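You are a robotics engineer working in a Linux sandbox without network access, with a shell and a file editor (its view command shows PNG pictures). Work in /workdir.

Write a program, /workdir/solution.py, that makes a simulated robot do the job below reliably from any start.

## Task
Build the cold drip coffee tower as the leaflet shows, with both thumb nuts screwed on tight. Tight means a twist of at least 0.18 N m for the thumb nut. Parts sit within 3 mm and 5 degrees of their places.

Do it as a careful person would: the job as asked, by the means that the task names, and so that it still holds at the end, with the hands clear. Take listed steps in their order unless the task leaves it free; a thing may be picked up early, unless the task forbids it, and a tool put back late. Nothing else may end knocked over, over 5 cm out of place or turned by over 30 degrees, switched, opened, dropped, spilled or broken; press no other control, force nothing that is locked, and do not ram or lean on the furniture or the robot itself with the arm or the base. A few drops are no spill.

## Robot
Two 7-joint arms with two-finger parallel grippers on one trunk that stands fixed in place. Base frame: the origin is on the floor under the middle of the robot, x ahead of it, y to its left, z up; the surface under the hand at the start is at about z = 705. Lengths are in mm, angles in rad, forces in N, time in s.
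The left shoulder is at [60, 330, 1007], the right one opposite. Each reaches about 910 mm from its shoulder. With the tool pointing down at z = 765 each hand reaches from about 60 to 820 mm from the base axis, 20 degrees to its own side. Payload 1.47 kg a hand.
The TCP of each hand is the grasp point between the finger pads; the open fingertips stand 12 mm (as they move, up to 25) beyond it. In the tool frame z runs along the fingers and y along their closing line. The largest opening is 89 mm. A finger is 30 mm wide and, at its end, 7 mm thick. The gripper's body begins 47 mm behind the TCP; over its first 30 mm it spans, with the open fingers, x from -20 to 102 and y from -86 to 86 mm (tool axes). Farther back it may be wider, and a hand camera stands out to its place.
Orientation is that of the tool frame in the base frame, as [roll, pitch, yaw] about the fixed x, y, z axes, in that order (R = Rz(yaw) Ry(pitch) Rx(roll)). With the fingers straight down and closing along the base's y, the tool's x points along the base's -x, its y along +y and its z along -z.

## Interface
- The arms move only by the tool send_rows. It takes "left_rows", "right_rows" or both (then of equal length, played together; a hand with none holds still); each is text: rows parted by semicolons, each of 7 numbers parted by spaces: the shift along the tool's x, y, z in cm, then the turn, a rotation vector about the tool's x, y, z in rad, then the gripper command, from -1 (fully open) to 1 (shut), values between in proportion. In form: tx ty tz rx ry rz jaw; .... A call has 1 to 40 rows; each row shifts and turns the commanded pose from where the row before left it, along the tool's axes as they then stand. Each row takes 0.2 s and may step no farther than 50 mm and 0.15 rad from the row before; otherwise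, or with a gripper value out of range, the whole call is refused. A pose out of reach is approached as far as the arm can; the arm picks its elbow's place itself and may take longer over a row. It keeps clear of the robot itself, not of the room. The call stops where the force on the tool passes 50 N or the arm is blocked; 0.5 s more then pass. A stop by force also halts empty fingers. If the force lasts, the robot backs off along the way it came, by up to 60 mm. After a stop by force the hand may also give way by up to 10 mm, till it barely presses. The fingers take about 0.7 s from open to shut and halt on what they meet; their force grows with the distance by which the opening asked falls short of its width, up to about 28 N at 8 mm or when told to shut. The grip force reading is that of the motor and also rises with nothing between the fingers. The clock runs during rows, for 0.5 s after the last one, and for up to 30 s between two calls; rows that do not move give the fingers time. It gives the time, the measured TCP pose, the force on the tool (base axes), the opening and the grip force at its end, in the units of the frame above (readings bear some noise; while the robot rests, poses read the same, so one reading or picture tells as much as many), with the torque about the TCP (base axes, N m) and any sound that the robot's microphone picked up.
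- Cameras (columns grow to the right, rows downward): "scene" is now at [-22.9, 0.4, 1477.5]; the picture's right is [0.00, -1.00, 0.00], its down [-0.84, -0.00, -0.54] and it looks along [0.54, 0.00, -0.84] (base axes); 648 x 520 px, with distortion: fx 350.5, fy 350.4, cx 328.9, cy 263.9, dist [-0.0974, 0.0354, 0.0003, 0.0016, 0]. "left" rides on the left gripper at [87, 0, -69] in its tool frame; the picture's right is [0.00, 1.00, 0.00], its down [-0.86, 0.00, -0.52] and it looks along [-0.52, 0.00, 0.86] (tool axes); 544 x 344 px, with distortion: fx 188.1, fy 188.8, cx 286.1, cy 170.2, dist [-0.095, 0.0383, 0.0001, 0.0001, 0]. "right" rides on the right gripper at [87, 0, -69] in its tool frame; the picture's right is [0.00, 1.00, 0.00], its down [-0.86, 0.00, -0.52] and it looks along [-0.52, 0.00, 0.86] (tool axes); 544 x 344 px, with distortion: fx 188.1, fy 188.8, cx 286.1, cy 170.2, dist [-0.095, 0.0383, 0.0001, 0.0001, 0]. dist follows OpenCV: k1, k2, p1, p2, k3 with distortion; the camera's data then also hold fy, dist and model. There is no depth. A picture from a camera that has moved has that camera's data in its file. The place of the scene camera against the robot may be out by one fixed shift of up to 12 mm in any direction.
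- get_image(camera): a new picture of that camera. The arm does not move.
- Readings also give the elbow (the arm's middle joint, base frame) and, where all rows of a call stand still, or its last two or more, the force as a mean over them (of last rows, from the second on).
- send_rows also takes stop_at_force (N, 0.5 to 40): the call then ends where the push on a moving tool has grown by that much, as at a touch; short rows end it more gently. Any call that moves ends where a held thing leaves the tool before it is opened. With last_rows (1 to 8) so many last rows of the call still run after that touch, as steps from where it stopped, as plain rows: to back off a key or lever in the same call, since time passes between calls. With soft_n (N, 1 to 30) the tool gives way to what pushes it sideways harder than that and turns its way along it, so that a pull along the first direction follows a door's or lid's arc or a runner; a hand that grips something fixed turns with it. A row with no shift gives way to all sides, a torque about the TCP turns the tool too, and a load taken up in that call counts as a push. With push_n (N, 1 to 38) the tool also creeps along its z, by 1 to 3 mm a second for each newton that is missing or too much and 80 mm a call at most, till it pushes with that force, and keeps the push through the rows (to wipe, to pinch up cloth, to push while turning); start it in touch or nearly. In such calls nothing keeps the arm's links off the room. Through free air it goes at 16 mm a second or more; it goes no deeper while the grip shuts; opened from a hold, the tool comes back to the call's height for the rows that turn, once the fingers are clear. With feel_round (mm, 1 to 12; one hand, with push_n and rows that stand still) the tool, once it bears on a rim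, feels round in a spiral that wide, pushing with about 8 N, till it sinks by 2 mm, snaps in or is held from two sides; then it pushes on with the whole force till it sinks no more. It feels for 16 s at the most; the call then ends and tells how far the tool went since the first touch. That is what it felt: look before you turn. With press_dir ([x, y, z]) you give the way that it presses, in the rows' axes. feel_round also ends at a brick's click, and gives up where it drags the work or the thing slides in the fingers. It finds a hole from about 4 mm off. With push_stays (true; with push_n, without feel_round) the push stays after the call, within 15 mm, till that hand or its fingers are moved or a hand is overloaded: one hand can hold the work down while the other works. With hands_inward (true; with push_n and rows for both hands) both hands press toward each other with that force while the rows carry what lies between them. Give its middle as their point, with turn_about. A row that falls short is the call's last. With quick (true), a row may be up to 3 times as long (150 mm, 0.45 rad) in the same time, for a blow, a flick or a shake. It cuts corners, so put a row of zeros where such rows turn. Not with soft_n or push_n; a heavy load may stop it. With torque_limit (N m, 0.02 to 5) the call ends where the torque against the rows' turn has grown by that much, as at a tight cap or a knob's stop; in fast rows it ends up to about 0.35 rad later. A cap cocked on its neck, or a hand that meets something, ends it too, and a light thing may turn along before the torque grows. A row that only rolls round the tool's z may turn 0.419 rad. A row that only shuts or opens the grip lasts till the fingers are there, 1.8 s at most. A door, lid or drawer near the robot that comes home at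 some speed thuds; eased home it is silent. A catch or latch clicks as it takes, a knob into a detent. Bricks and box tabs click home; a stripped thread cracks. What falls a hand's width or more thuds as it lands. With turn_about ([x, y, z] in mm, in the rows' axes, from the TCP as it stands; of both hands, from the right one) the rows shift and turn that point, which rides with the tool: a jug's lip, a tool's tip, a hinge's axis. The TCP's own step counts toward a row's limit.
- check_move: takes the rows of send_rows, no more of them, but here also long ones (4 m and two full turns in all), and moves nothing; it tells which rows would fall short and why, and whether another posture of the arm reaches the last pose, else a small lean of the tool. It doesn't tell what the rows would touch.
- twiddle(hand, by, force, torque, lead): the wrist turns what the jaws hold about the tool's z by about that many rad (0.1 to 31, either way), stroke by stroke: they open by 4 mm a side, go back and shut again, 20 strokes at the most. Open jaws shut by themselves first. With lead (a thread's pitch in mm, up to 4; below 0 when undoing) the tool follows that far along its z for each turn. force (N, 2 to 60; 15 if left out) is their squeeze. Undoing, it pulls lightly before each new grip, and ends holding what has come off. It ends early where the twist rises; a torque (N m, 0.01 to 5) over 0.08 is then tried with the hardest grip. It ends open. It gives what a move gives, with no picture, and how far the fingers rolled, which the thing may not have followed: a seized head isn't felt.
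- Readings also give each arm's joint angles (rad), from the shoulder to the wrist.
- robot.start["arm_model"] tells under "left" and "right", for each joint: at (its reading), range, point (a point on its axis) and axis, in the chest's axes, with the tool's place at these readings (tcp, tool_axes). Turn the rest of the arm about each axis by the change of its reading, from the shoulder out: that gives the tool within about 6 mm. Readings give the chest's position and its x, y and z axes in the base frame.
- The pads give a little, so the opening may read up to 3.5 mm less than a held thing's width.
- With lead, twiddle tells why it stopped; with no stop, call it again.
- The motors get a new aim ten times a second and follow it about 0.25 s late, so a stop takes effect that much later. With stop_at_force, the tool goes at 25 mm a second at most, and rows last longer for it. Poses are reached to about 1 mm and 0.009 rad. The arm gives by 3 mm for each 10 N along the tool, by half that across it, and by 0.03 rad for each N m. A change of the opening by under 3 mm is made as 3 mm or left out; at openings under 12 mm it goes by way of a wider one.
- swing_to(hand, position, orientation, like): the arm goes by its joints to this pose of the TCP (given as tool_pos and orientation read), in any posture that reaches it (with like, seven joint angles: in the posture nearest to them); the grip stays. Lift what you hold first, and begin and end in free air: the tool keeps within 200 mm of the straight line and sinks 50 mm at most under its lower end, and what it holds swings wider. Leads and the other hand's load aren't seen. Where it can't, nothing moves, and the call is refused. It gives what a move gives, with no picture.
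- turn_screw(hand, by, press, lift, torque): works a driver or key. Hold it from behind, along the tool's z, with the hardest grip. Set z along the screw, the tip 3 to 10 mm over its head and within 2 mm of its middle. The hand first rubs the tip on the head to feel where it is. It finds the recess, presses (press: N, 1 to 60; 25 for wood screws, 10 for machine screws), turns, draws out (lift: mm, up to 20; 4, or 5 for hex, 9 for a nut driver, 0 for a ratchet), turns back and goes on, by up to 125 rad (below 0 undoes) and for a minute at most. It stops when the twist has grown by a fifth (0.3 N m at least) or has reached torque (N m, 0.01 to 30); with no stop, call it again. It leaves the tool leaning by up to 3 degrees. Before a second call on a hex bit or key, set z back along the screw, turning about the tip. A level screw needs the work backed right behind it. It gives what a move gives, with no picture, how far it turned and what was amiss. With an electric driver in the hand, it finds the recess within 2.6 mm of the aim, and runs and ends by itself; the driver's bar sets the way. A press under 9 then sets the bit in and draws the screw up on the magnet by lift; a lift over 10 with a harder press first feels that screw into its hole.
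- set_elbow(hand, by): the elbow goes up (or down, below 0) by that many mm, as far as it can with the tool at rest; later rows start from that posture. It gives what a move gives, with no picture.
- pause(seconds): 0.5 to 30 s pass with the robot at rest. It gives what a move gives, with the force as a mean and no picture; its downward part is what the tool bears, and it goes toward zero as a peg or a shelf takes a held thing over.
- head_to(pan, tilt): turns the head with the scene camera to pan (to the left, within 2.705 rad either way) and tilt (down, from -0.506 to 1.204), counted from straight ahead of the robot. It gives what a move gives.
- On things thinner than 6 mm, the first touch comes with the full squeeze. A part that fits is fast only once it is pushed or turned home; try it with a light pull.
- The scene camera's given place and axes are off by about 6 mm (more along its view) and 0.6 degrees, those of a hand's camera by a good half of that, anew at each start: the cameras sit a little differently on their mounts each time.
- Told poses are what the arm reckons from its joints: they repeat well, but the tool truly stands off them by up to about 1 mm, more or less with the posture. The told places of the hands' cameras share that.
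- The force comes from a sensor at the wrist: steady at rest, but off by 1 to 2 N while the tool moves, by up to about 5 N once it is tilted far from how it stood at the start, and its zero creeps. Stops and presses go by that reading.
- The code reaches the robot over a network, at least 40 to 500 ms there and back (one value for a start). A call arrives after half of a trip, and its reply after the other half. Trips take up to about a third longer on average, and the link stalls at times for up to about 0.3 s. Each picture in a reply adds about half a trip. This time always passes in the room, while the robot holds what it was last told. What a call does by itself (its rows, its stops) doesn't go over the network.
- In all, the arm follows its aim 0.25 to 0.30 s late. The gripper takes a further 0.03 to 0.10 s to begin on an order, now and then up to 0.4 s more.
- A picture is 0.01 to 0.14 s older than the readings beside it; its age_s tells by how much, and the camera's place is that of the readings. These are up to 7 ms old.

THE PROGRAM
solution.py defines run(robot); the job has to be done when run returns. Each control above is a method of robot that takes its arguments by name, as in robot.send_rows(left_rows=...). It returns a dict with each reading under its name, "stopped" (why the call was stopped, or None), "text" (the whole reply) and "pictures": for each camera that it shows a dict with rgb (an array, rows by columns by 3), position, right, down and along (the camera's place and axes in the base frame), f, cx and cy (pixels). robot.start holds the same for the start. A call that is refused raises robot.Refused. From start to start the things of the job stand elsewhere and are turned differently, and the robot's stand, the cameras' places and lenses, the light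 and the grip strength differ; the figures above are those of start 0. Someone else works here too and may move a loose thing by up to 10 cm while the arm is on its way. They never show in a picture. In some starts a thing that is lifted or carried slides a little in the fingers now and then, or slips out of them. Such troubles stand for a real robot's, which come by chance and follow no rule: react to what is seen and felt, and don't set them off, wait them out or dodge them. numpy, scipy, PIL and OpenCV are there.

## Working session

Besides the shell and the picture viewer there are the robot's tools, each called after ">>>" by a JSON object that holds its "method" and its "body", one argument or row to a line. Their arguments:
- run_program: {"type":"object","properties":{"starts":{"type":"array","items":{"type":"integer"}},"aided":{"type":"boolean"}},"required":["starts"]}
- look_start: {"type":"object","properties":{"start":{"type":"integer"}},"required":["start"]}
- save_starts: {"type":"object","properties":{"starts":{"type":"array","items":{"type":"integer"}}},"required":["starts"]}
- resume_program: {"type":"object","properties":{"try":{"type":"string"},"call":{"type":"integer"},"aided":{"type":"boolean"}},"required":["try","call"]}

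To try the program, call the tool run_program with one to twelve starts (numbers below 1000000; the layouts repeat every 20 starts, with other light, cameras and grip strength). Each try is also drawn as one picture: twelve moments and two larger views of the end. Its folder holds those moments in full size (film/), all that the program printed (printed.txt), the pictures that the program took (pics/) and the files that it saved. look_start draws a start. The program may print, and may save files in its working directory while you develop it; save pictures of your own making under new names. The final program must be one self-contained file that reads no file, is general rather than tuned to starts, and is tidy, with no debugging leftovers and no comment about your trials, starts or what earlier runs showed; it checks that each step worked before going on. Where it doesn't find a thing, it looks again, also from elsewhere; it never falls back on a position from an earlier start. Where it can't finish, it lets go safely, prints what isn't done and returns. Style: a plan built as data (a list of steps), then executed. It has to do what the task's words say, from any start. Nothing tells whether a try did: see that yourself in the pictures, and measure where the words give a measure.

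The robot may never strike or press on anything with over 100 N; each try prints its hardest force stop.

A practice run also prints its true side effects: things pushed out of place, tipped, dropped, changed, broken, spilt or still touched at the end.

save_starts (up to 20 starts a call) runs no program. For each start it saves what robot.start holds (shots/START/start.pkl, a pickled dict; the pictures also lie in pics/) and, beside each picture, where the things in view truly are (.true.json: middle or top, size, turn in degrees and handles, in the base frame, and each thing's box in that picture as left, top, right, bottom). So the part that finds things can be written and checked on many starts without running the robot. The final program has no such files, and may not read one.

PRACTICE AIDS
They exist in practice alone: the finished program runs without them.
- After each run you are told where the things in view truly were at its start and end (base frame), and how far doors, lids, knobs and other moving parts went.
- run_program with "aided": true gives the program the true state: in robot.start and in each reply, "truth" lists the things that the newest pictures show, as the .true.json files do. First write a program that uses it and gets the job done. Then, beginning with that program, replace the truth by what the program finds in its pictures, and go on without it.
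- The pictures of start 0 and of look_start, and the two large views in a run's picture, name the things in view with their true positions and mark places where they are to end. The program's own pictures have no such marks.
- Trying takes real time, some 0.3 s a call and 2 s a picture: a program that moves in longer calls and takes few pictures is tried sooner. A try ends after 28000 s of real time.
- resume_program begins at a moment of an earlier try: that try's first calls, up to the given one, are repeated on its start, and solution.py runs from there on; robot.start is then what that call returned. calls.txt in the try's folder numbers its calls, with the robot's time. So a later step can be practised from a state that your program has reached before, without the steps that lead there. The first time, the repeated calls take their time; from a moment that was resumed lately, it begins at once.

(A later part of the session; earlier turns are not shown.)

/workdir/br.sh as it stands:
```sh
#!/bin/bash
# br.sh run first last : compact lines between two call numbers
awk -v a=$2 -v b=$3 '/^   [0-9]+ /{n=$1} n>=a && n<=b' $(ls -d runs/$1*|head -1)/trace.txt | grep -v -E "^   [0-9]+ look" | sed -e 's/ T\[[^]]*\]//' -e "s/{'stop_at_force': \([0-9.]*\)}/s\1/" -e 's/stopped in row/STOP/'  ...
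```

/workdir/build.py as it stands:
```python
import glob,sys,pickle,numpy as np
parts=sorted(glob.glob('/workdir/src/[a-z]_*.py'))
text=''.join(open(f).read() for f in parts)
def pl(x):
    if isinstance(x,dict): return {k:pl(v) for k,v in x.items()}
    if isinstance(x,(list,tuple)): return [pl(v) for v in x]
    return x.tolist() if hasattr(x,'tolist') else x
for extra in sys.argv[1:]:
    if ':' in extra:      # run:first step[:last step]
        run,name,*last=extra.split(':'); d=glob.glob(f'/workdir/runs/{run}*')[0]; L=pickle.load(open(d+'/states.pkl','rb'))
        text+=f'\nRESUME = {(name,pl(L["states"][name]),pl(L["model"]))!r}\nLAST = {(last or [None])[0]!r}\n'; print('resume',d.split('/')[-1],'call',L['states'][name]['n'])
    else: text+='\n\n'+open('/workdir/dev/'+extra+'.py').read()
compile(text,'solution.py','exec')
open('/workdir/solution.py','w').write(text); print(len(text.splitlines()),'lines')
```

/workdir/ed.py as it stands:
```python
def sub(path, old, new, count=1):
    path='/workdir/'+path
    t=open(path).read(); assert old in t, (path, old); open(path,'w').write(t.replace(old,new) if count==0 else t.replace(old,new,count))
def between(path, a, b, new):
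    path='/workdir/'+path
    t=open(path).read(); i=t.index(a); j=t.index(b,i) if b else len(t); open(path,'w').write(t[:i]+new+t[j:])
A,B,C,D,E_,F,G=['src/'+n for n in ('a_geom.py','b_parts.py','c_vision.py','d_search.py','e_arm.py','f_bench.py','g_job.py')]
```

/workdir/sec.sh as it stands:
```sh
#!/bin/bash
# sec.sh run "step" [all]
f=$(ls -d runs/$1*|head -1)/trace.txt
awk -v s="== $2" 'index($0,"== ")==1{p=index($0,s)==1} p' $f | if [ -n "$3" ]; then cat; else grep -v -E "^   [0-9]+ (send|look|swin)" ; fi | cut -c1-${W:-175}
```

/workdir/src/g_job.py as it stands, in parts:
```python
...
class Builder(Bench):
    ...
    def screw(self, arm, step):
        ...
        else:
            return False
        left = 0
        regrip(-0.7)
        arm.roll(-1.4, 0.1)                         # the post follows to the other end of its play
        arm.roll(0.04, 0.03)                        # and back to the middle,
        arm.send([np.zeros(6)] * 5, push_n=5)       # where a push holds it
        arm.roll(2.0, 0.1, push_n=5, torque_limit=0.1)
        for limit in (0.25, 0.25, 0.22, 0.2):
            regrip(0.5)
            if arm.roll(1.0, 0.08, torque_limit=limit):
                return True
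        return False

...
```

```bash
cd /workdir; python3 - <<'EOF'
from ed import *
sub(G,'for limit in (0.25, 0.25, 0.22, 0.2):','for limit in (0.25, 0.25, 0.22, 0.2, 0.185):       # a weak grip slips before the highest')
EOF
./br.sh 041_start203 690 712; echo; ./br.sh 041_start205 252 262; echo; W=120 ./sec.sh 041_start200 "valve needle" | head -14
```

```text
 held d is [ 490.4 -140.3 1053.5] y-34.9 t[ 0.1 -0.1] 0.56 0.56 true None
 seat d [-0. 0.2 -0.2] [ 490.6 -140.1 944.3] y-34.8 t[0. 0.] 
 691 send l [ 485.1 -136.5 1186.5] F[ 0.3 -0.1 0.9] gap 14.1 j6 1.1 el 1286 s3 
 lined up, off [-0.3 -0.4 -0.1]
 692 send l [ 485.6 -136.8 1145.3] F[0.6 0.1 1.2] gap 14.1 j6 1.0 el 1288 s3.0 
 693 send l [ 486.4 -137.9 1104.3] F[0.4 0.9 1.2] gap 14.1 j6 0.8 el 1289 s3.0 
 694 send l [ 486.6 -137.7 1083.3] F[0.8 0.2 2.2] gap 14.1 j6 0.8 el 1289 s3.0 STOP 24 (left hand): the force on the tool changed by as much
 lowered to -0.2 for -5.0 STOP
 695 send l [ 486.6 -137.7 1083.3] F[0.5 0.2 1.7] gap 23.7 j6 0.8 el 1289 
 696 send l [ 486.1 -138.4 1127.8] F[ 0.8 -0.1 1.4] gap 23.7 j6 0.9 el 1289 
 697 send l [ 486.2 -138.3 1127.9] F[0.8 0. 1.4] gap 88.8 j6 0.9 el 1289 
 699 send l [ 486.4 -138.4 1142.6] F[0.2 0.1 1.4] gap 88.8 j6 0.9 el 1288 
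 700 send l [ 461.7 -73.4 1142.5] F[0.8 0.4 0.7] gap 88.8 j6 1.3 el 1289 
 702 send l [ 461.1 -202.1 1141. ] F[1.3 0.1 0.8] gap 88.8 j6 1.7 el 1170 
 SHORT row 4 (row 4: the arm is stretched; short by 11.0 mm and 0.0 rad)
 704 swin l [ 381.7 -142.4 1142.6] F[0.5 0.2 0.7] gap 88.8 j6 1.4 el 1283 
 placed [ 492.8 -141.3 944.1] y-34.9 t[ 0.3 -0.1] off [ 2.2 -1.1 -0.3] [0.43] true None
== flask lid at call 705
 pick flask lid left grip 0 [363.2 234. 708.3] y-15.0 t[-0. 0.] tilt 0
 706 send l [ 355.5 235.1 1005.7] F[0.4 0.1 1.3] gap 88.8 j6 1.0 el 1170 
 707 send l [358.9 235. 838.1] F[0.8 0.2 1.4] gap 88.8 j6 0.1 el 1290 
 708 send l [358.9 235. 838. ] F[0.8 0.1 1.6] gap 69.6 j6 0.1 el 1290 
 stays True [0.71] 0.78
 track flask lid moved [-0.2 0. -0.1] [362.9 234.1 708.3] y-15.0 t[ 0. -0.] true None
 710 send l [357.3 235.5 767.9] F[0.8 0.2 1.2] gap 69.6 j6 0.2 el 1293 s6 
 stays True [0.58] 0.6
 track flask lid moved [-0.2 0. -0.1] [362.7 234.1 708.1] y-15.0 t[ 0. -0.] true None
 712 send l [357.8 235.1 738.1] F[0.6 0.2 1.2] gap 69.6 j6 0.3 el 1278 s6 

 252 send l [ 425. -155.5 962.3] F[-0.2 -0.5 0.2] gap 17.6 j6 1.3 el 1239 
 253 send l [ 424.8 -155.6 962.3] F[-0.1 -0.4 0.1] gap 88.3 j6 1.3 el 1239 
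 placed [ 425.1 -153.5 839.3] y-33.0 t[0. 0.] off [ 0.5 0.7 -0.1] [0.13] true None
== cup lid at call 254
 pick cup lid left grip 0 [319.3 158.7 709.8] y-30.0 t[ 0. -0.] tilt 0
 255 send l [312.7 161.6 885.6] F[ 1.1 -0.8 0.3] gap 88.3 j6 0.3 el 1232 
 256 send l [312.9 161.3 884.4] F[ 1.1 -0.6 0.3] gap 88.3 j6 0.3 el 1234 
 SHORT row 1 (row 1: the arm would meet the robot's body; short by 22.0 mm and 0.0 rad)
 PRINT cup lid: the left arm stopped on its way: it fell short
 pick cup lid right grip 1 [319.3 158.7 709.8] y30.0 t[ 0. -0.] tilt 0
 257 send l [312.8 161.8 899.6] F[ 1.3 -0.7 0.3] gap 88.3 j6 0.4 el 1218 
 258 swin l [ 380.6 244.6 1090.1] F[ 0.2 -0.5 0.1] gap 88.3 j6 1.3 el 1273 
 259 swin l [ 380.4 244.4 1089.7] F[ 0.1 -0.4 0.2] gap 88.3 j6 1.3 el 1273 
 260 send r [311.5 154.5 899.3] F[ 0.1 -0.2 -0.1] gap 88.3 j6 0.2 el 1223 
 261 send r [313.2 155.3 838.2] F[ 0. -0.2 -0.3] gap 88.3 j6 0.0 el 1215 
 262 send r [312.8 154.4 838.3] F[-0.2 -0.1 -0.4] gap 70.4 j6 0.0 el 1215 

== valve needle at call 613
  pick valve needle left grip 0 [414.6 199.7 704.8] y-15.0 t[ 1.7 -1.4] tilt 2
  stays False [0.41] 0.5
  PRINT valve needle: the valve needle was not where it had been
  find_again valve needle [416.7 198.  772.7]
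  found again [414.9 197.  702.9] y-0.1 t[1.4 1.3] tilt 2 true None
  pick valve needle left grip 0 [414.9 197.  702.9] y-15.1 t[1.4 1.3] tilt 2
  stays True [0.3] 0.3
  track valve needle moved [-0.2  0.6 -0. ] [414.7 197.6 702.8] y-16.0 t[1.5 1. ] true None
  stays True [0.37] 0.28
  track valve needle moved [-0.1  1.7  0. ] [414.6 199.3 702.9] y-18.4 t[1.5 0. ] true None
  track valve needle moved [-0.2  0.1  0.1] [414.3 199.3 702.9] y-18.3 t[1.4 0.1] true None
  held d [0. 0. 0.] [0. 0. 0.] is [ 400.3   -5.6 1089.9] y-30.1 t[-0.2  0.3] 0.54 0.54  true None
  seat d [-0.1  0.1 -0.2] [461.1 -39.5 944.8] y-30.0 t[0. 0.] 
```

```bash
cd /workdir; python3 build.py; awk 'length>120{print FNR": "length": "$0}' solution.py; python3 tmp/unused.py; cp -r src src_042; python3 build.py trace
```

```text
1514 lines
unused def run
unused arg outlines eye
unused arg outlines step
1615 lines
```

>>> {"method": "run_program", "body": {
  "starts": [212,213,214,215,216,217,218,219,221,226,227,229]
}}

```text
start 212: the program ran to its end; ended at 1329 s after 770 calls; force stops 0; side effects: none; picture: runs/042_start212/film.png
truly, at the start (base frame, mm): tower base middle [534.0, -146.0, 717.0], turned -81.0 degrees; long post middle [646.0, -333.0, 792.0], turned -86.0 degrees; short post middle [655.0, -473.0, 762.0], turned -86.0 degrees; long post middle [650.0, -403.0, 792.0], turned -86.0 degrees; short post middle [660.0, -543.0, 762.0], turned -86.0 degrees; drip jug middle [658.0, 33.0, 749.0], turned -95.0 degrees; jug funnel middle [477.0, 57.0, 719.0], turned -95.0 degrees; cup shelf middle [487.0, -409.0, 723.0], turned -86.0 degrees; grounds cup middle [672.0, 134.0, 741.0], turned -95.0 degrees; sieve disc middle [580.0, 193.0, 734.0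], turned -95.0 degrees; cup lid middle [485.0, 151.0, 719.0], turned -95.0 degrees; flask shelf middle [570.0, -404.0, 723.0], turned -86.0 degrees; water flask middle [677.0, 236.0, 761.0], turned -95.0 degrees; valve needle middle [573.0, 94.0, 775.0], turned -95.0 degrees; flask lid middle [494.0, 246.0, 719.0], turned -95.0 degrees; thumb nut middle [495.0, -549.0, 718.0], turned -86.0 degrees
truly, at the end (base frame, mm): tower base middle [534.0, -146.0, 717.0], turned -81.0 degrees; long post middle [544.0, -215.0, 797.0], turned 9.0 degrees; short post middle [523.0, -77.0, 919.0], turned 8.0 degrees; long post middle [523.0, -77.0, 797.0], turned -82.0 degrees; short post middle [544.0, -215.0, 919.0], turned -81.0 degrees; drip jug middle [534.0, -147.0, 763.0], turned -103.0 degrees; jug funnel middle [534.0, -147.0, 806.0], turned -85.0 degrees; cup shelf middle [533.0, -146.0, 860.0], turned 99.0 degrees; grounds cup middle [533.0, -145.0, 868.0], turned -160.0 degrees; cup lid middle [533.0, -145.0, 903.0], turned -101.0 degrees; flask shelf middle [534.0, -147.0, 957.0], turned 99.0 degrees; water flask middle [534.0, -146.0, 993.0], turned -119.0 degrees; valve needle middle [534.0, -146.0, 1011.0], turned -101.0 degrees; flask lid middle [534.0, -146.0, 1048.0], turned -116.0 degrees; thumb nut middle [523.0, -77.0, 972.0], turned -52.0 degrees; thumb nut middle [544.0, -215.0, 972.0], turned -139.0 degrees
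drip jug -1.6 slid, <jug funnel: the jug funnel was not where it had been>, first long post -1.1 x2, second long post 0.2 x2, flask shelf 1.4 x12 slid slid, 0.22/20, first thumb nut 8.4 slid, 0.22/19, END, <The tower is built.>

start 213: the program ran to its end; ended at 1219 s after 694 calls; force stops 0; side effects: none; picture: runs/042_start213/film.png
truly, at the start (base frame, mm): tower base middle [566.0, -95.0, 717.0], turned -87.0 degrees; long post middle [646.0, -275.0, 792.0], turned -93.0 degrees; short post middle [638.0, -415.0, 762.0], turned -93.0 degrees; long post middle [642.0, -345.0, 792.0], turned -93.0 degrees; short post middle [634.0, -485.0, 762.0], turned -93.0 degrees; drip jug middle [613.0, 105.0, 749.0], turned -87.0 degrees; jug funnel middle [430.0, 103.0, 719.0], turned -87.0 degrees; cup shelf middle [479.0, -330.0, 723.0], turned -93.0 degrees; grounds cup middle [612.0, 207.0, 741.0], turned -87.0 degrees; sieve disc middle [513.0, 252.0, 734.0], turned -87.0 degrees; cup lid middle [425.0, 198.0, 719.0], turned -87.0 degrees; flask shelf middle [562.0, -335.0, 723.0], turned -93.0 degrees; water flask middle [603.0, 308.0, 761.0], turned -87.0 degrees; valve needle middle [520.0, 153.0, 775.0], turned -87.0 degrees; flask lid middle [421.0, 293.0, 719.0], turned -87.0 degrees; thumb nut middle [469.0, -470.0, 718.0], turned -93.0 degrees
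truly, at the end (base frame, mm): tower base middle [566.0, -95.0, 717.0], turned -87.0 degrees; long post middle [562.0, -25.0, 797.0], turned 4.0 degrees; short post middle [570.0, -165.0, 919.0], turned 92.0 degrees; long post middle [570.0, -164.0, 797.0], turned -177.0 degrees; short post middle [562.0, -25.0, 919.0], turned 4.0 degrees; drip jug middle [566.0, -96.0, 763.0], turned -99.0 degrees; jug funnel middle [565.0, -95.0, 806.0], turned -99.0 degrees; cup shelf middle [566.0, -95.0, 860.0], turned -87.0 degrees; grounds cup middle [566.0, -96.0, 868.0], turned -159.0 degrees; cup lid middle [565.0, -96.0, 903.0], turned -99.0 degrees; flask shelf middle [567.0, -95.0, 957.0], turned 93.0 degrees; water flask middle [566.0, -96.0, 993.0], turned -116.0 degrees; valve needle middle [566.0, -97.0, 1011.0], turned -98.0 degrees; flask lid middle [567.0, -97.0, 1048.0], turned -115.0 degrees; thumb nut middle [570.0, -165.0, 972.0], turned -68.0 degrees; thumb nut middle [562.0, -25.0, 972.0], turned -61.0 degrees
first short post -1.0 x3, 0.25/18, 0.25/17, <valve needle: the valve needle was not where it had been>, END, <The tower is built.>

start 214: the program ran to its end; ended at 1412 s after 681 calls; force stops 0; side effects: none; picture: runs/042_start214/film.png
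truly, at the start (base frame, mm): tower base middle [504.0, -101.0, 717.0], turned -90.0 degrees; long post middle [572.0, -270.0, 792.0], turned -83.0 degrees; short post middle [589.0, -409.0, 762.0], turned -83.0 degrees; long post middle [580.0, -339.0, 792.0], turned -83.0 degrees; short post middle [598.0, -478.0, 762.0], turned -83.0 degrees; drip jug middle [548.0, 80.0, 749.0], turned -101.0 degrees; jug funnel middle [370.0, 122.0, 719.0], turned -101.0 degrees; cup shelf middle [418.0, -355.0, 723.0], turned -83.0 degrees; grounds cup middle [572.0, 179.0, 741.0], turned -101.0 degrees; sieve disc middle [486.0, 247.0, 734.0], turned -101.0 degrees; cup lid middle [388.0, 216.0, 719.0], turned -101.0 degrees; flask shelf middle [500.0, -345.0, 723.0], turned -83.0 degrees; water flask middle [587.0, 280.0, 761.0], turned -101.0 degrees; valve needle middle [469.0, 150.0, 775.0], turned -101.0 degrees; flask lid middle [407.0, 309.0, 719.0], turned -101.0 degrees; thumb nut middle [434.0, -494.0, 718.0], turned -83.0 degrees
truly, at the end (base frame, mm): tower base middle [504.0, -101.0, 717.0], turned -90.0 degrees; long post middle [504.0, -31.0, 797.0], turned 1.0 degrees; short post middle [504.0, -31.0, 919.0], turned 1.0 degrees; long post middle [504.0, -171.0, 797.0], turned -1.0 degrees; short post middle [504.0, -171.0, 919.0], turned 86.0 degrees; drip jug middle [504.0, -100.0, 763.0], turned -114.0 degrees; jug funnel middle [503.0, -99.0, 806.0], turned -116.0 degrees; cup shelf middle [504.0, -101.0, 860.0], turned 90.0 degrees; grounds cup middle [505.0, -101.0, 868.0], turned -154.0 degrees; cup lid middle [505.0, -101.0, 903.0], turned -117.0 degrees; flask shelf middle [505.0, -101.0, 957.0], turned 90.0 degrees; water flask middle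 [504.0, -100.0, 993.0], turned -127.0 degrees; valve needle middle [504.0, -100.0, 1011.0], turned -119.0 degrees; flask lid middle [503.0, -100.0, 1048.0], turned -114.0 degrees; thumb nut middle [504.0, -171.0, 972.0], turned -54.0 degrees; thumb nut middle [504.0, -31.0, 972.0], turned -54.0 degrees
drip jug -1.6 slid, first long post -1.5 x2, grounds cup 0.0 slid, second short post -1.2 slid, flask shelf 1.8, 0.25/18, 0.25/17, water flask -1.0 slid, <flask lid: the flask lid was not where it had been>, END, <The tower is built.>

start 215: the program ran to its end; ended at 1559 s after 726 calls; force stops 0; side effects: none; picture: runs/042_start215/film.png
truly, at the start (base frame, mm): tower base middle [573.0, 15.0, 717.0], turned -102.0 degrees; long post middle [655.0, -178.0, 792.0], turned -83.0 degrees; short post middle [672.0, -317.0, 762.0], turned -83.0 degrees; long post middle [664.0, -248.0, 792.0], turned -83.0 degrees; short post middle [680.0, -387.0, 762.0], turned -83.0 degrees; drip jug middle [632.0, 196.0, 749.0], turned -93.0 degrees; jug funnel middle [449.0, 212.0, 719.0], turned -93.0 degrees; cup shelf middle [453.0, -270.0, 723.0], turned -48.0 degrees; grounds cup middle [641.0, 297.0, 741.0], turned -93.0 degrees; sieve disc middle [547.0, 352.0, 734.0], turned -93.0 degrees; cup lid middle [454.0, 307.0, 719.0], turned -93.0 degrees; flask shelf middle [584.0, -252.0, 723.0], turned -83.0 degrees; water flask middle [643.0, 399.0, 761.0], turned -93.0 degrees; valve needle middle [544.0, 253.0, 775.0], turned -93.0 degrees; flask lid middle [459.0, 402.0, 719.0], turned -93.0 degrees; thumb nut middle [515.0, -401.0, 718.0], turned -83.0 degrees
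truly, at the end (base frame, mm): tower base middle [573.0, 15.0, 717.0], turned -102.0 degrees; long post middle [558.0, -53.0, 797.0], turned -103.0 degrees; short post middle [588.0, 83.0, 919.0], turned -13.0 degrees; long post middle [588.0, 83.0, 797.0], turned -13.0 degrees; short post middle [558.0, -53.0, 919.0], turned 76.0 degrees; drip jug middle [573.0, 14.0, 763.0], turned -92.0 degrees; jug funnel middle [572.0, 14.0, 806.0], turned -90.0 degrees; cup shelf middle [573.0, 15.0, 860.0], turned 78.0 degrees; grounds cup middle [573.0, 14.0, 868.0], turned 179.0 degrees; cup lid middle [573.0, 14.0, 903.0], turned -105.0 degrees; flask shelf middle [573.0, 15.0, 957.0], turned -102.0 degrees; water flask middle [572.0, 14.0, 993.0], turned -105.0 degrees; valve needle middle [572.0, 15.0, 1011.0], turned -102.0 degrees; flask lid middle [572.0, 14.0, 1048.0], turned -105.0 degrees; thumb nut middle [558.0, -53.0, 972.0], turned -70.0 degrees; thumb nut middle [588.0, 83.0, 972.0], turned -100.0 degrees
SHORT@143, <second long post: the right arm stopped on its way: it fell short>, SHORT@144, <second long post: the right arm stopped on its way: it fell short>, set_down, first short post -0.0 slid, flask shelf 3.3 x2, 0.25/17, set_down, 0.25/18, END, <The tower is built.>

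start 216: the program ran to its end; ended at 303 s after 191 calls; force stops 0; side effects: none; picture: runs/042_start216/film.png
truly, at the start (base frame, mm): tower base middle [452.0, -77.0, 717.0], turned -87.0 degrees; long post middle [512.0, -280.0, 792.0], turned -84.0 degrees; short post middle [526.0, -419.0, 762.0], turned -84.0 degrees; long post middle [519.0, -349.0, 792.0], turned -84.0 degrees; short post middle [534.0, -489.0, 762.0], turned -84.0 degrees; drip jug middle [535.0, 95.0, 749.0], turned -91.0 degrees; jug funnel middle [352.0, 106.0, 719.0], turned -91.0 degrees; cup shelf middle [256.0, -244.0, 717.0], turned 98.0 degrees; grounds cup middle [541.0, 197.0, 741.0], turned -91.0 degrees; sieve disc middle [445.0, 249.0, 734.0], turned -91.0 degrees; cup lid middle [354.0, 201.0, 719.0], turned -91.0 degrees; flask shelf middle [439.0, -353.0, 723.0], turned -84.0 degrees; water flask middle [539.0, 299.0, 761.0], turned -91.0 degrees; valve needle middle [445.0, 150.0, 775.0], turned -91.0 degrees; flask lid middle [356.0, 296.0, 719.0], turned -91.0 degrees; thumb nut middle [369.0, -501.0, 718.0], turned -84.0 degrees
truly, at the end (base frame, mm): tower base middle [452.0, -77.0, 717.0], turned -87.0 degrees; long post middle [448.0, -6.0, 797.0], turned 3.0 degrees; short post middle [526.0, -419.0, 762.0], turned -84.0 degrees; long post middle [456.0, -147.0, 797.0], turned 3.0 degrees; short post middle [534.0, -489.0, 762.0], turned -84.0 degrees; drip jug middle [451.0, -77.0, 763.0], turned -102.0 degrees; jug funnel middle [450.0, -77.0, 806.0], turned -103.0 degrees; cup shelf middle [256.0, -244.0, 717.0], turned 98.0 degrees; grounds cup middle [541.0, 197.0, 741.0], turned -91.0 degrees; sieve disc middle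 [445.0, 249.0, 734.0], turned -91.0 degrees; cup lid middle [354.0, 201.0, 719.0], turned -91.0 degrees; flask shelf middle [439.0, -353.0, 723.0], turned -84.0 degrees; water flask middle [539.0, 299.0, 761.0], turned -91.0 degrees; valve needle middle [445.0, 150.0, 775.0], turned -91.0 degrees; flask lid middle [356.0, 296.0, 719.0], turned -91.0 degrees; thumb nut middle [369.0, -501.0, 718.0], turned -84.0 degrees
jug funnel 2.8, first long post -2.5 x3, SHORT@169, <cup shelf: the left arm stopped on its way: it fell short>, SHORT@171, <cup shelf: the left arm stopped on its way: it fell short>, SHORT@172, <cup shelf: the left arm stopped on its way: it fell short>, SHORT@173, <cup shelf: the left arm stopped on its way: it fell short>, SHORT@174, <cup shelf: the left arm stopped on its way: it fell short>, SHORT@175, <cup shelf: the left arm stopped on its way: it fell short>, SHORT@176, <cup shelf: the left arm stopped on its way: it fell short>, SHORT@177, <cup shelf: the left arm stopped on its way: it fell short>, SHORT@178, <cup shelf: the left arm stopped on its way: it fell short>, SHORT@179, <cup shelf: the left arm stopped on its way: it fell short>, <Stopped: cup shelf: no success in 10 attempts. Not in place: cup shelf, grounds cup, sieve disc, cup lid, firs>

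start 217: the program ran to its end; ended at 1324 s after 680 calls; force stops 0; side effects: none; picture: runs/042_start217/film.png
truly, at the start (base frame, mm): tower base middle [553.0, 48.0, 717.0], turned -88.0 degrees; long post middle [644.0, -140.0, 792.0], turned -96.0 degrees; short post middle [630.0, -280.0, 762.0], turned -96.0 degrees; long post middle [637.0, -210.0, 792.0], turned -96.0 degrees; short post middle [622.0, -349.0, 762.0], turned -96.0 degrees; drip jug middle [624.0, 250.0, 749.0], turned -86.0 degrees; jug funnel middle [441.0, 244.0, 719.0], turned -86.0 degrees; cup shelf middle [409.0, -127.0, 720.0], turned -103.0 degrees; grounds cup middle [621.0, 352.0, 741.0], turned -86.0 degrees; sieve disc middle [520.0, 395.0, 734.0], turned -86.0 degrees; cup lid middle [434.0, 339.0, 719.0], turned -86.0 degrees; flask shelf middle [558.0, -197.0, 723.0], turned -96.0 degrees; water flask middle [609.0, 454.0, 761.0], turned -86.0 degrees; valve needle middle [530.0, 297.0, 775.0], turned -86.0 degrees; flask lid middle [427.0, 434.0, 719.0], turned -86.0 degrees; thumb nut middle [459.0, -328.0, 718.0], turned -96.0 degrees
truly, at the end (base frame, mm): tower base middle [553.0, 48.0, 717.0], turned -88.0 degrees; long post middle [551.0, 118.0, 797.0], turned 1.0 degrees; short post middle [555.0, -21.0, 919.0], turned -90.0 degrees; long post middle [555.0, -21.0, 797.0], turned -90.0 degrees; short post middle [552.0, 118.0, 919.0], turned -1.0 degrees; drip jug middle [554.0, 48.0, 763.0], turned -99.0 degrees; jug funnel middle [554.0, 48.0, 806.0], turned -85.0 degrees; cup shelf middle [554.0, 49.0, 860.0], turned -89.0 degrees; grounds cup middle [553.0, 49.0, 868.0], turned -160.0 degrees; cup lid middle [553.0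, 49.0, 903.0], turned -100.0 degrees; flask shelf middle [553.0, 48.0, 957.0], turned -88.0 degrees; water flask middle [554.0, 48.0, 993.0], turned -114.0 degrees; valve needle middle [554.0, 47.0, 1011.0], turned -100.0 degrees; flask lid middle [555.0, 47.0, 1048.0], turned -116.0 degrees; thumb nut middle [555.0, -21.0, 972.0], turned -84.0 degrees; thumb nut middle [552.0, 118.0, 972.0], turned 7.0 degrees
flask shelf 2.2, 0.25/17, set_down, 0.25/17, END, <The tower is built.>

start 218: the program ran to its end; ended at 1251 s after 703 calls; force stops 0; side effects: none; picture: runs/042_start218/film.png
truly, at the start (base frame, mm): tower base middle [442.0, 15.0, 717.0], turned -87.0 degrees; long post middle [553.0, -193.0, 792.0], turned -96.0 degrees; short post middle [539.0, -332.0, 762.0], turned -96.0 degrees; long post middle [546.0, -263.0, 792.0], turned -96.0 degrees; short post middle [532.0, -402.0, 762.0], turned -96.0 degrees; drip jug middle [524.0, 199.0, 749.0], turned -86.0 degrees; jug funnel middle [341.0, 193.0, 719.0], turned -86.0 degrees; cup shelf middle [309.0, -240.0, 721.0], turned 117.0 degrees; grounds cup middle [521.0, 301.0, 741.0], turned -86.0 degrees; sieve disc middle [421.0, 344.0, 734.0], turned -86.0 degrees; cup lid middle [334.0, 288.0, 719.0], turned -86.0 degrees; flask shelf middle [467.0, -250.0, 723.0], turned -96.0 degrees; water flask middle [510.0, 402.0, 761.0], turned -86.0 degrees; valve needle middle [430.0, 245.0, 775.0], turned -86.0 degrees; flask lid middle [328.0, 382.0, 719.0], turned -86.0 degrees; thumb nut middle [368.0, -380.0, 718.0], turned -96.0 degrees
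truly, at the end (base frame, mm): tower base middle [442.0, 15.0, 717.0], turned -87.0 degrees; long post middle [446.0, -55.0, 797.0], turned -87.0 degrees; short post middle [439.0, 84.0, 919.0], turned 3.0 degrees; long post middle [439.0, 84.0, 797.0], turned 2.0 degrees; short post middle [446.0, -55.0, 919.0], turned -89.0 degrees; drip jug middle [442.0, 14.0, 763.0], turned -95.0 degrees; jug funnel middle [443.0, 13.0, 806.0], turned -98.0 degrees; cup shelf middle [442.0, 15.0, 860.0], turned 93.0 degrees; grounds cup middle [443.0, 14.0, 868.0], turned -158.0 degrees; cup lid middle [443.0, 15.0, 903.0], turned -174.0 degrees; flask shelf middle [443.0, 15.0, 957.0], turned -87.0 degrees; water flask middle [442.0, 15.0, 993.0], turned -112.0 degrees; valve needle middle [441.0, 15.0, 1011.0], turned -103.0 degrees; flask lid middle [442.0, 16.0, 1048.0], turned -56.0 degrees; thumb nut middle [446.0, -55.0, 972.0], turned -82.0 degrees; thumb nut middle [439.0, 84.0, 972.0], turned -68.0 degrees
drip jug -1.4 slid, SHORT@77, <jug funnel: the left arm stopped on its way: it fell short>, second long post -0.8 x2, flask shelf 3.4 x5, 0.25/17, 0.25/17, <flask lid: the flask lid was not where it had been>, END, <The tower is built.>

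start 219: the program ran to its end; ended at 1329 s after 697 calls; force stops 0; side effects: none; picture: runs/042_start219/film.png
truly, at the start (base frame, mm): tower base middle [484.0, 5.0, 717.0], turned -100.0 degrees; long post middle [603.0, -179.0, 792.0], turned -86.0 degrees; short post middle [612.0, -319.0, 762.0], turned -86.0 degrees; long post middle [607.0, -249.0, 792.0], turned -86.0 degrees; short post middle [616.0, -389.0, 762.0], turned -86.0 degrees; drip jug middle [572.0, 197.0, 749.0], turned -91.0 degrees; jug funnel middle [389.0, 207.0, 719.0], turned -91.0 degrees; cup shelf middle [444.0, -255.0, 723.0], turned -86.0 degrees; grounds cup middle [577.0, 299.0, 741.0], turned -91.0 degrees; sieve disc middle [481.0, 350.0, 734.0], turned -91.0 degrees; cup lid middle [390.0, 302.0, 719.0], turned -91.0 degrees; flask shelf middle [527.0, -249.0, 723.0], turned -86.0 degrees; water flask middle [575.0, 401.0, 761.0], turned -91.0 degrees; valve needle middle [482.0, 251.0, 775.0], turned -91.0 degrees; flask lid middle [392.0, 397.0, 719.0], turned -91.0 degrees; thumb nut middle [451.0, -395.0, 718.0], turned -86.0 degrees
truly, at the end (base frame, mm): tower base middle [484.0, 5.0, 717.0], turned -100.0 degrees; long post middle [472.0, -63.0, 797.0], turned -100.0 degrees; short post middle [496.0, 73.0, 919.0], turned -10.0 degrees; long post middle [495.0, 74.0, 797.0], turned -10.0 degrees; short post middle [472.0, -63.0, 919.0], turned 79.0 degrees; drip jug middle [485.0, 6.0, 763.0], turned -102.0 degrees; jug funnel middle [484.0, 6.0, 806.0], turned -101.0 degrees; cup shelf middle [483.0, 5.0, 860.0], turned -100.0 degrees; grounds cup middle [484.0, 5.0, 868.0], turned -173.0 degrees; cup lid middle [484.0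, 5.0, 903.0], turned -116.0 degrees; flask shelf middle [484.0, 5.0, 957.0], turned 81.0 degrees; water flask middle [483.0, 5.0, 993.0], turned -115.0 degrees; valve needle middle [483.0, 5.0, 1011.0], turned -112.0 degrees; flask lid middle [484.0, 4.0, 1048.0], turned -115.0 degrees; thumb nut middle [496.0, 73.0, 972.0], turned -69.0 degrees; thumb nut middle [472.0, -63.0, 972.0], turned -162.0 degrees
jug funnel 2.8 slid, first long post -1.2 x2, cup shelf 0.9 x2, first short post 0.6 slid, flask shelf 2.7 x4, 0.25/18, 0.25/17, END, <The tower is built.>

start 221: the program ran to its end; ended at 1232 s after 671 calls; force stops 0; side effects: none; picture: runs/042_start221/film.png
truly, at the start (base frame, mm): tower base middle [460.0, 27.0, 717.0], turned -91.0 degrees; long post middle [534.0, -184.0, 792.0], turned -97.0 degrees; short post middle [516.0, -323.0, 762.0], turned -97.0 degrees; long post middle [525.0, -253.0, 792.0], turned -97.0 degrees; short post middle [507.0, -392.0, 762.0], turned -97.0 degrees; drip jug middle [540.0, 193.0, 749.0], turned -90.0 degrees; jug funnel middle [357.0, 200.0, 719.0], turned -90.0 degrees; cup shelf middle [364.0, -228.0, 723.0], turned -97.0 degrees; grounds cup middle [544.0, 295.0, 741.0], turned -90.0 degrees; sieve disc middle [447.0, 345.0, 734.0], turned -90.0 degrees; cup lid middle [357.0, 295.0, 719.0], turned -90.0 degrees; flask shelf middle [446.0, -238.0, 723.0], turned -97.0 degrees; water flask middle [540.0, 397.0, 761.0], turned -90.0 degrees; valve needle middle [449.0, 246.0, 775.0], turned -90.0 degrees; flask lid middle [357.0, 390.0, 719.0], turned -90.0 degrees; thumb nut middle [344.0, -366.0, 718.0], turned -97.0 degrees
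truly, at the end (base frame, mm): tower base middle [460.0, 27.0, 717.0], turned -91.0 degrees; long post middle [462.0, 97.0, 797.0], turned -2.0 degrees; short post middle [462.0, 97.0, 919.0], turned 0.0 degrees; long post middle [458.0, -43.0, 797.0], turned -92.0 degrees; short post middle [458.0, -43.0, 919.0], turned -94.0 degrees; drip jug middle [461.0, 27.0, 763.0], turned -88.0 degrees; jug funnel middle [460.0, 27.0, 806.0], turned -92.0 degrees; cup shelf middle [460.0, 27.0, 860.0], turned -91.0 degrees; grounds cup middle [459.0, 27.0, 868.0], turned -165.0 degrees; cup lid middle [458.0, 27.0, 903.0], turned -152.0 degrees; flask shelf middle [461.0, 27.0, 957.0], turned -92.0 degrees; water flask middle [461.0, 27.0, 993.0], turned -106.0 degrees; valve needle middle [460.0, 27.0, 1011.0], turned -92.0 degrees; flask lid middle [462.0, 26.0, 1048.0], turned -62.0 degrees; thumb nut middle [458.0, -43.0, 972.0], turned -74.0 degrees; thumb nut middle [462.0, 97.0, 972.0], turned -72.0 degrees
flask shelf 2.2 x3, 0.25/17, 0.25/17, END, <The tower is built.>

start 226: the program ran to its end; ended at 1311 s after 680 calls; force stops 0; side effects: none; picture: runs/042_start226/film.png
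truly, at the start (base frame, mm): tower base middle [446.0, -96.0, 717.0], turned -96.0 degrees; long post middle [535.0, -296.0, 792.0], turned -94.0 degrees; short post middle [525.0, -436.0, 762.0], turned -94.0 degrees; long post middle [530.0, -366.0, 792.0], turned -94.0 degrees; short post middle [520.0, -505.0, 762.0], turned -94.0 degrees; drip jug middle [523.0, 103.0, 749.0], turned -86.0 degrees; jug funnel middle [340.0, 98.0, 719.0], turned -86.0 degrees; cup shelf middle [347.0, -366.0, 722.0], turned 82.0 degrees; grounds cup middle [521.0, 205.0, 741.0], turned -86.0 degrees; sieve disc middle [421.0, 249.0, 734.0], turned -86.0 degrees; cup lid middle [334.0, 193.0, 719.0], turned -86.0 degrees; flask shelf middle [451.0, -355.0, 723.0], turned -94.0 degrees; water flask middle [510.0, 306.0, 761.0], turned -86.0 degrees; valve needle middle [430.0, 150.0, 775.0], turned -86.0 degrees; flask lid middle [328.0, 288.0, 719.0], turned -86.0 degrees; thumb nut middle [356.0, -489.0, 718.0], turned -94.0 degrees
truly, at the end (base frame, mm): tower base middle [446.0, -96.0, 717.0], turned -96.0 degrees; long post middle [454.0, -27.0, 797.0], turned -7.0 degrees; short post middle [439.0, -166.0, 919.0], turned 82.0 degrees; long post middle [438.0, -166.0, 797.0], turned 173.0 degrees; short post middle [454.0, -27.0, 919.0], turned -5.0 degrees; drip jug middle [445.0, -96.0, 763.0], turned -89.0 degrees; jug funnel middle [445.0, -95.0, 806.0], turned -93.0 degrees; cup shelf middle [446.0, -96.0, 860.0], turned 84.0 degrees; grounds cup middle [447.0, -96.0, 868.0], turned -165.0 degrees; cup lid middle [448.0, -96.0, 903.0], turned -137.0 degrees; flask shelf middle [446.0, -97.0, 957.0], turned 84.0 degrees; water flask middle [447.0, -97.0,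 993.0], turned -122.0 degrees; valve needle middle [447.0, -97.0, 1011.0], turned -111.0 degrees; flask lid middle [447.0, -97.0, 1048.0], turned 178.0 degrees; thumb nut middle [439.0, -166.0, 972.0], turned -70.0 degrees; thumb nut middle [454.0, -27.0, 972.0], turned -54.0 degrees
drip jug -0.7 slid, cup shelf 0.8 slid, first short post -2.5 slid, flask shelf 2.5, 0.25/18, 0.25/17, <valve needle: the valve needle was not where it had been>, END, <The tower is built.>

start 227: the program ran to its end; ended at 1523 s after 672 calls; force stops 0; side effects: none; picture: runs/042_start227/film.png
truly, at the start (base frame, mm): tower base middle [470.0, 14.0, 717.0], turned -96.0 degrees; long post middle [537.0, -170.0, 792.0], turned -90.0 degrees; short post middle [538.0, -310.0, 762.0], turned -90.0 degrees; long post middle [538.0, -240.0, 792.0], turned -90.0 degrees; short post middle [538.0, -380.0, 762.0], turned -90.0 degrees; drip jug middle [556.0, 198.0, 749.0], turned -91.0 degrees; jug funnel middle [373.0, 210.0, 719.0], turned -91.0 degrees; cup shelf middle [351.0, -198.0, 723.0], turned 91.0 degrees; grounds cup middle [562.0, 300.0, 741.0], turned -91.0 degrees; sieve disc middle [466.0, 352.0, 734.0], turned -91.0 degrees; cup lid middle [375.0, 304.0, 719.0], turned -91.0 degrees; flask shelf middle [458.0, -235.0, 723.0], turned -90.0 degrees; water flask middle [561.0, 402.0, 761.0], turned -91.0 degrees; valve needle middle [467.0, 253.0, 775.0], turned -91.0 degrees; flask lid middle [377.0, 399.0, 719.0], turned -91.0 degrees; thumb nut middle [373.0, -376.0, 718.0], turned -90.0 degrees
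truly, at the end (base frame, mm): tower base middle [470.0, 14.0, 717.0], turned -96.0 degrees; long post middle [478.0, 84.0, 797.0], turned -7.0 degrees; short post middle [479.0, 84.0, 919.0], turned -8.0 degrees; long post middle [462.0, -55.0, 797.0], turned -97.0 degrees; short post middle [462.0, -55.0, 919.0], turned 82.0 degrees; drip jug middle [470.0, 14.0, 763.0], turned -98.0 degrees; jug funnel middle [469.0, 14.0, 806.0], turned -98.0 degrees; cup shelf middle [470.0, 15.0, 860.0], turned 83.0 degrees; grounds cup middle [470.0, 14.0, 868.0], turned -174.0 degrees; cup lid middle [470.0, 14.0, 903.0], turned -114.0 degrees; flask shelf middle [470.0, 14.0, 957.0], turned 83.0 degrees; water flask middle [471.0, 14.0, 993.0], turned -113.0 degrees; valve needle middle [471.0, 14.0, 1011.0], turned -115.0 degrees; flask lid middle [470.0, 15.0, 1048.0], turned -112.0 degrees; thumb nut middle [479.0, 84.0, 972.0], turned -71.0 degrees; thumb nut middle [462.0, -55.0, 972.0], turned -69.0 degrees
flask shelf 2.3 x4, 0.25/17, 0.25/17, flask lid 0.1 slid, END, <The tower is built.>

start 229: the program ran to its end; ended at 1240 s after 728 calls; force stops 0; side effects: none; picture: runs/042_start229/film.png
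truly, at the start (base frame, mm): tower base middle [575.0, -91.0, 717.0], turned -93.0 degrees; long post middle [657.0, -289.0, 792.0], turned -87.0 degrees; short post middle [664.0, -429.0, 762.0], turned -87.0 degrees; long post middle [661.0, -359.0, 792.0], turned -87.0 degrees; short post middle [667.0, -499.0, 762.0], turned -87.0 degrees; drip jug middle [661.0, 97.0, 749.0], turned -88.0 degrees; jug funnel middle [478.0, 99.0, 719.0], turned -88.0 degrees; cup shelf middle [389.0, -181.0, 711.0], turned 99.0 degrees; grounds cup middle [662.0, 200.0, 741.0], turned -88.0 degrees; sieve disc middle [564.0, 247.0, 734.0], turned -88.0 degrees; cup lid middle [475.0, 194.0, 719.0], turned -88.0 degrees; flask shelf middle [581.0, -358.0, 723.0], turned -87.0 degrees; water flask middle [655.0, 301.0, 761.0], turned -88.0 degrees; valve needle middle [569.0, 148.0, 775.0], turned -88.0 degrees; flask lid middle [473.0, 289.0, 719.0], turned -88.0 degrees; thumb nut middle [502.0, -502.0, 718.0], turned -87.0 degrees
truly, at the end (base frame, mm): tower base middle [575.0, -91.0, 717.0], turned -93.0 degrees; long post middle [579.0, -21.0, 797.0], turned -93.0 degrees; short post middle [580.0, -21.0, 919.0], turned -1.0 degrees; long post middle [571.0, -161.0, 797.0], turned 85.0 degrees; short post middle [570.0, -161.0, 919.0], turned 84.0 degrees; drip jug middle [574.0, -91.0, 763.0], turned -86.0 degrees; jug funnel middle [574.0, -91.0, 806.0], turned -91.0 degrees; cup shelf middle [575.0, -91.0, 860.0], turned 86.0 degrees; grounds cup middle [575.0, -90.0, 868.0], turned -166.0 degrees; cup lid middle [575.0, -90.0, 903.0], turned -92.0 degrees; flask shelf middle [575.0, -92.0, 957.0], turned 87.0 degrees; water flask middle [576.0, -92.0, 993.0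], turned -107.0 degrees; valve needle middle [575.0, -92.0, 1011.0], turned -95.0 degrees; flask lid middle [577.0, -92.0, 1048.0], turned -107.0 degrees; thumb nut middle [570.0, -161.0, 972.0], turned -65.0 degrees; thumb nut middle [580.0, -21.0, 972.0], turned -59.0 degrees
drip jug -1.3 slid, first long post -0.3 x2, second long post 0.6 x2, first short post -0.4 slid, flask shelf 2.6 x6, 0.25/18, <second thumb nut: the second thumb nut was not where it had been>, <second thumb nut: the second thumb nut slipped out of the fingers>, 0.25/17, END, <The tower is built.>
```

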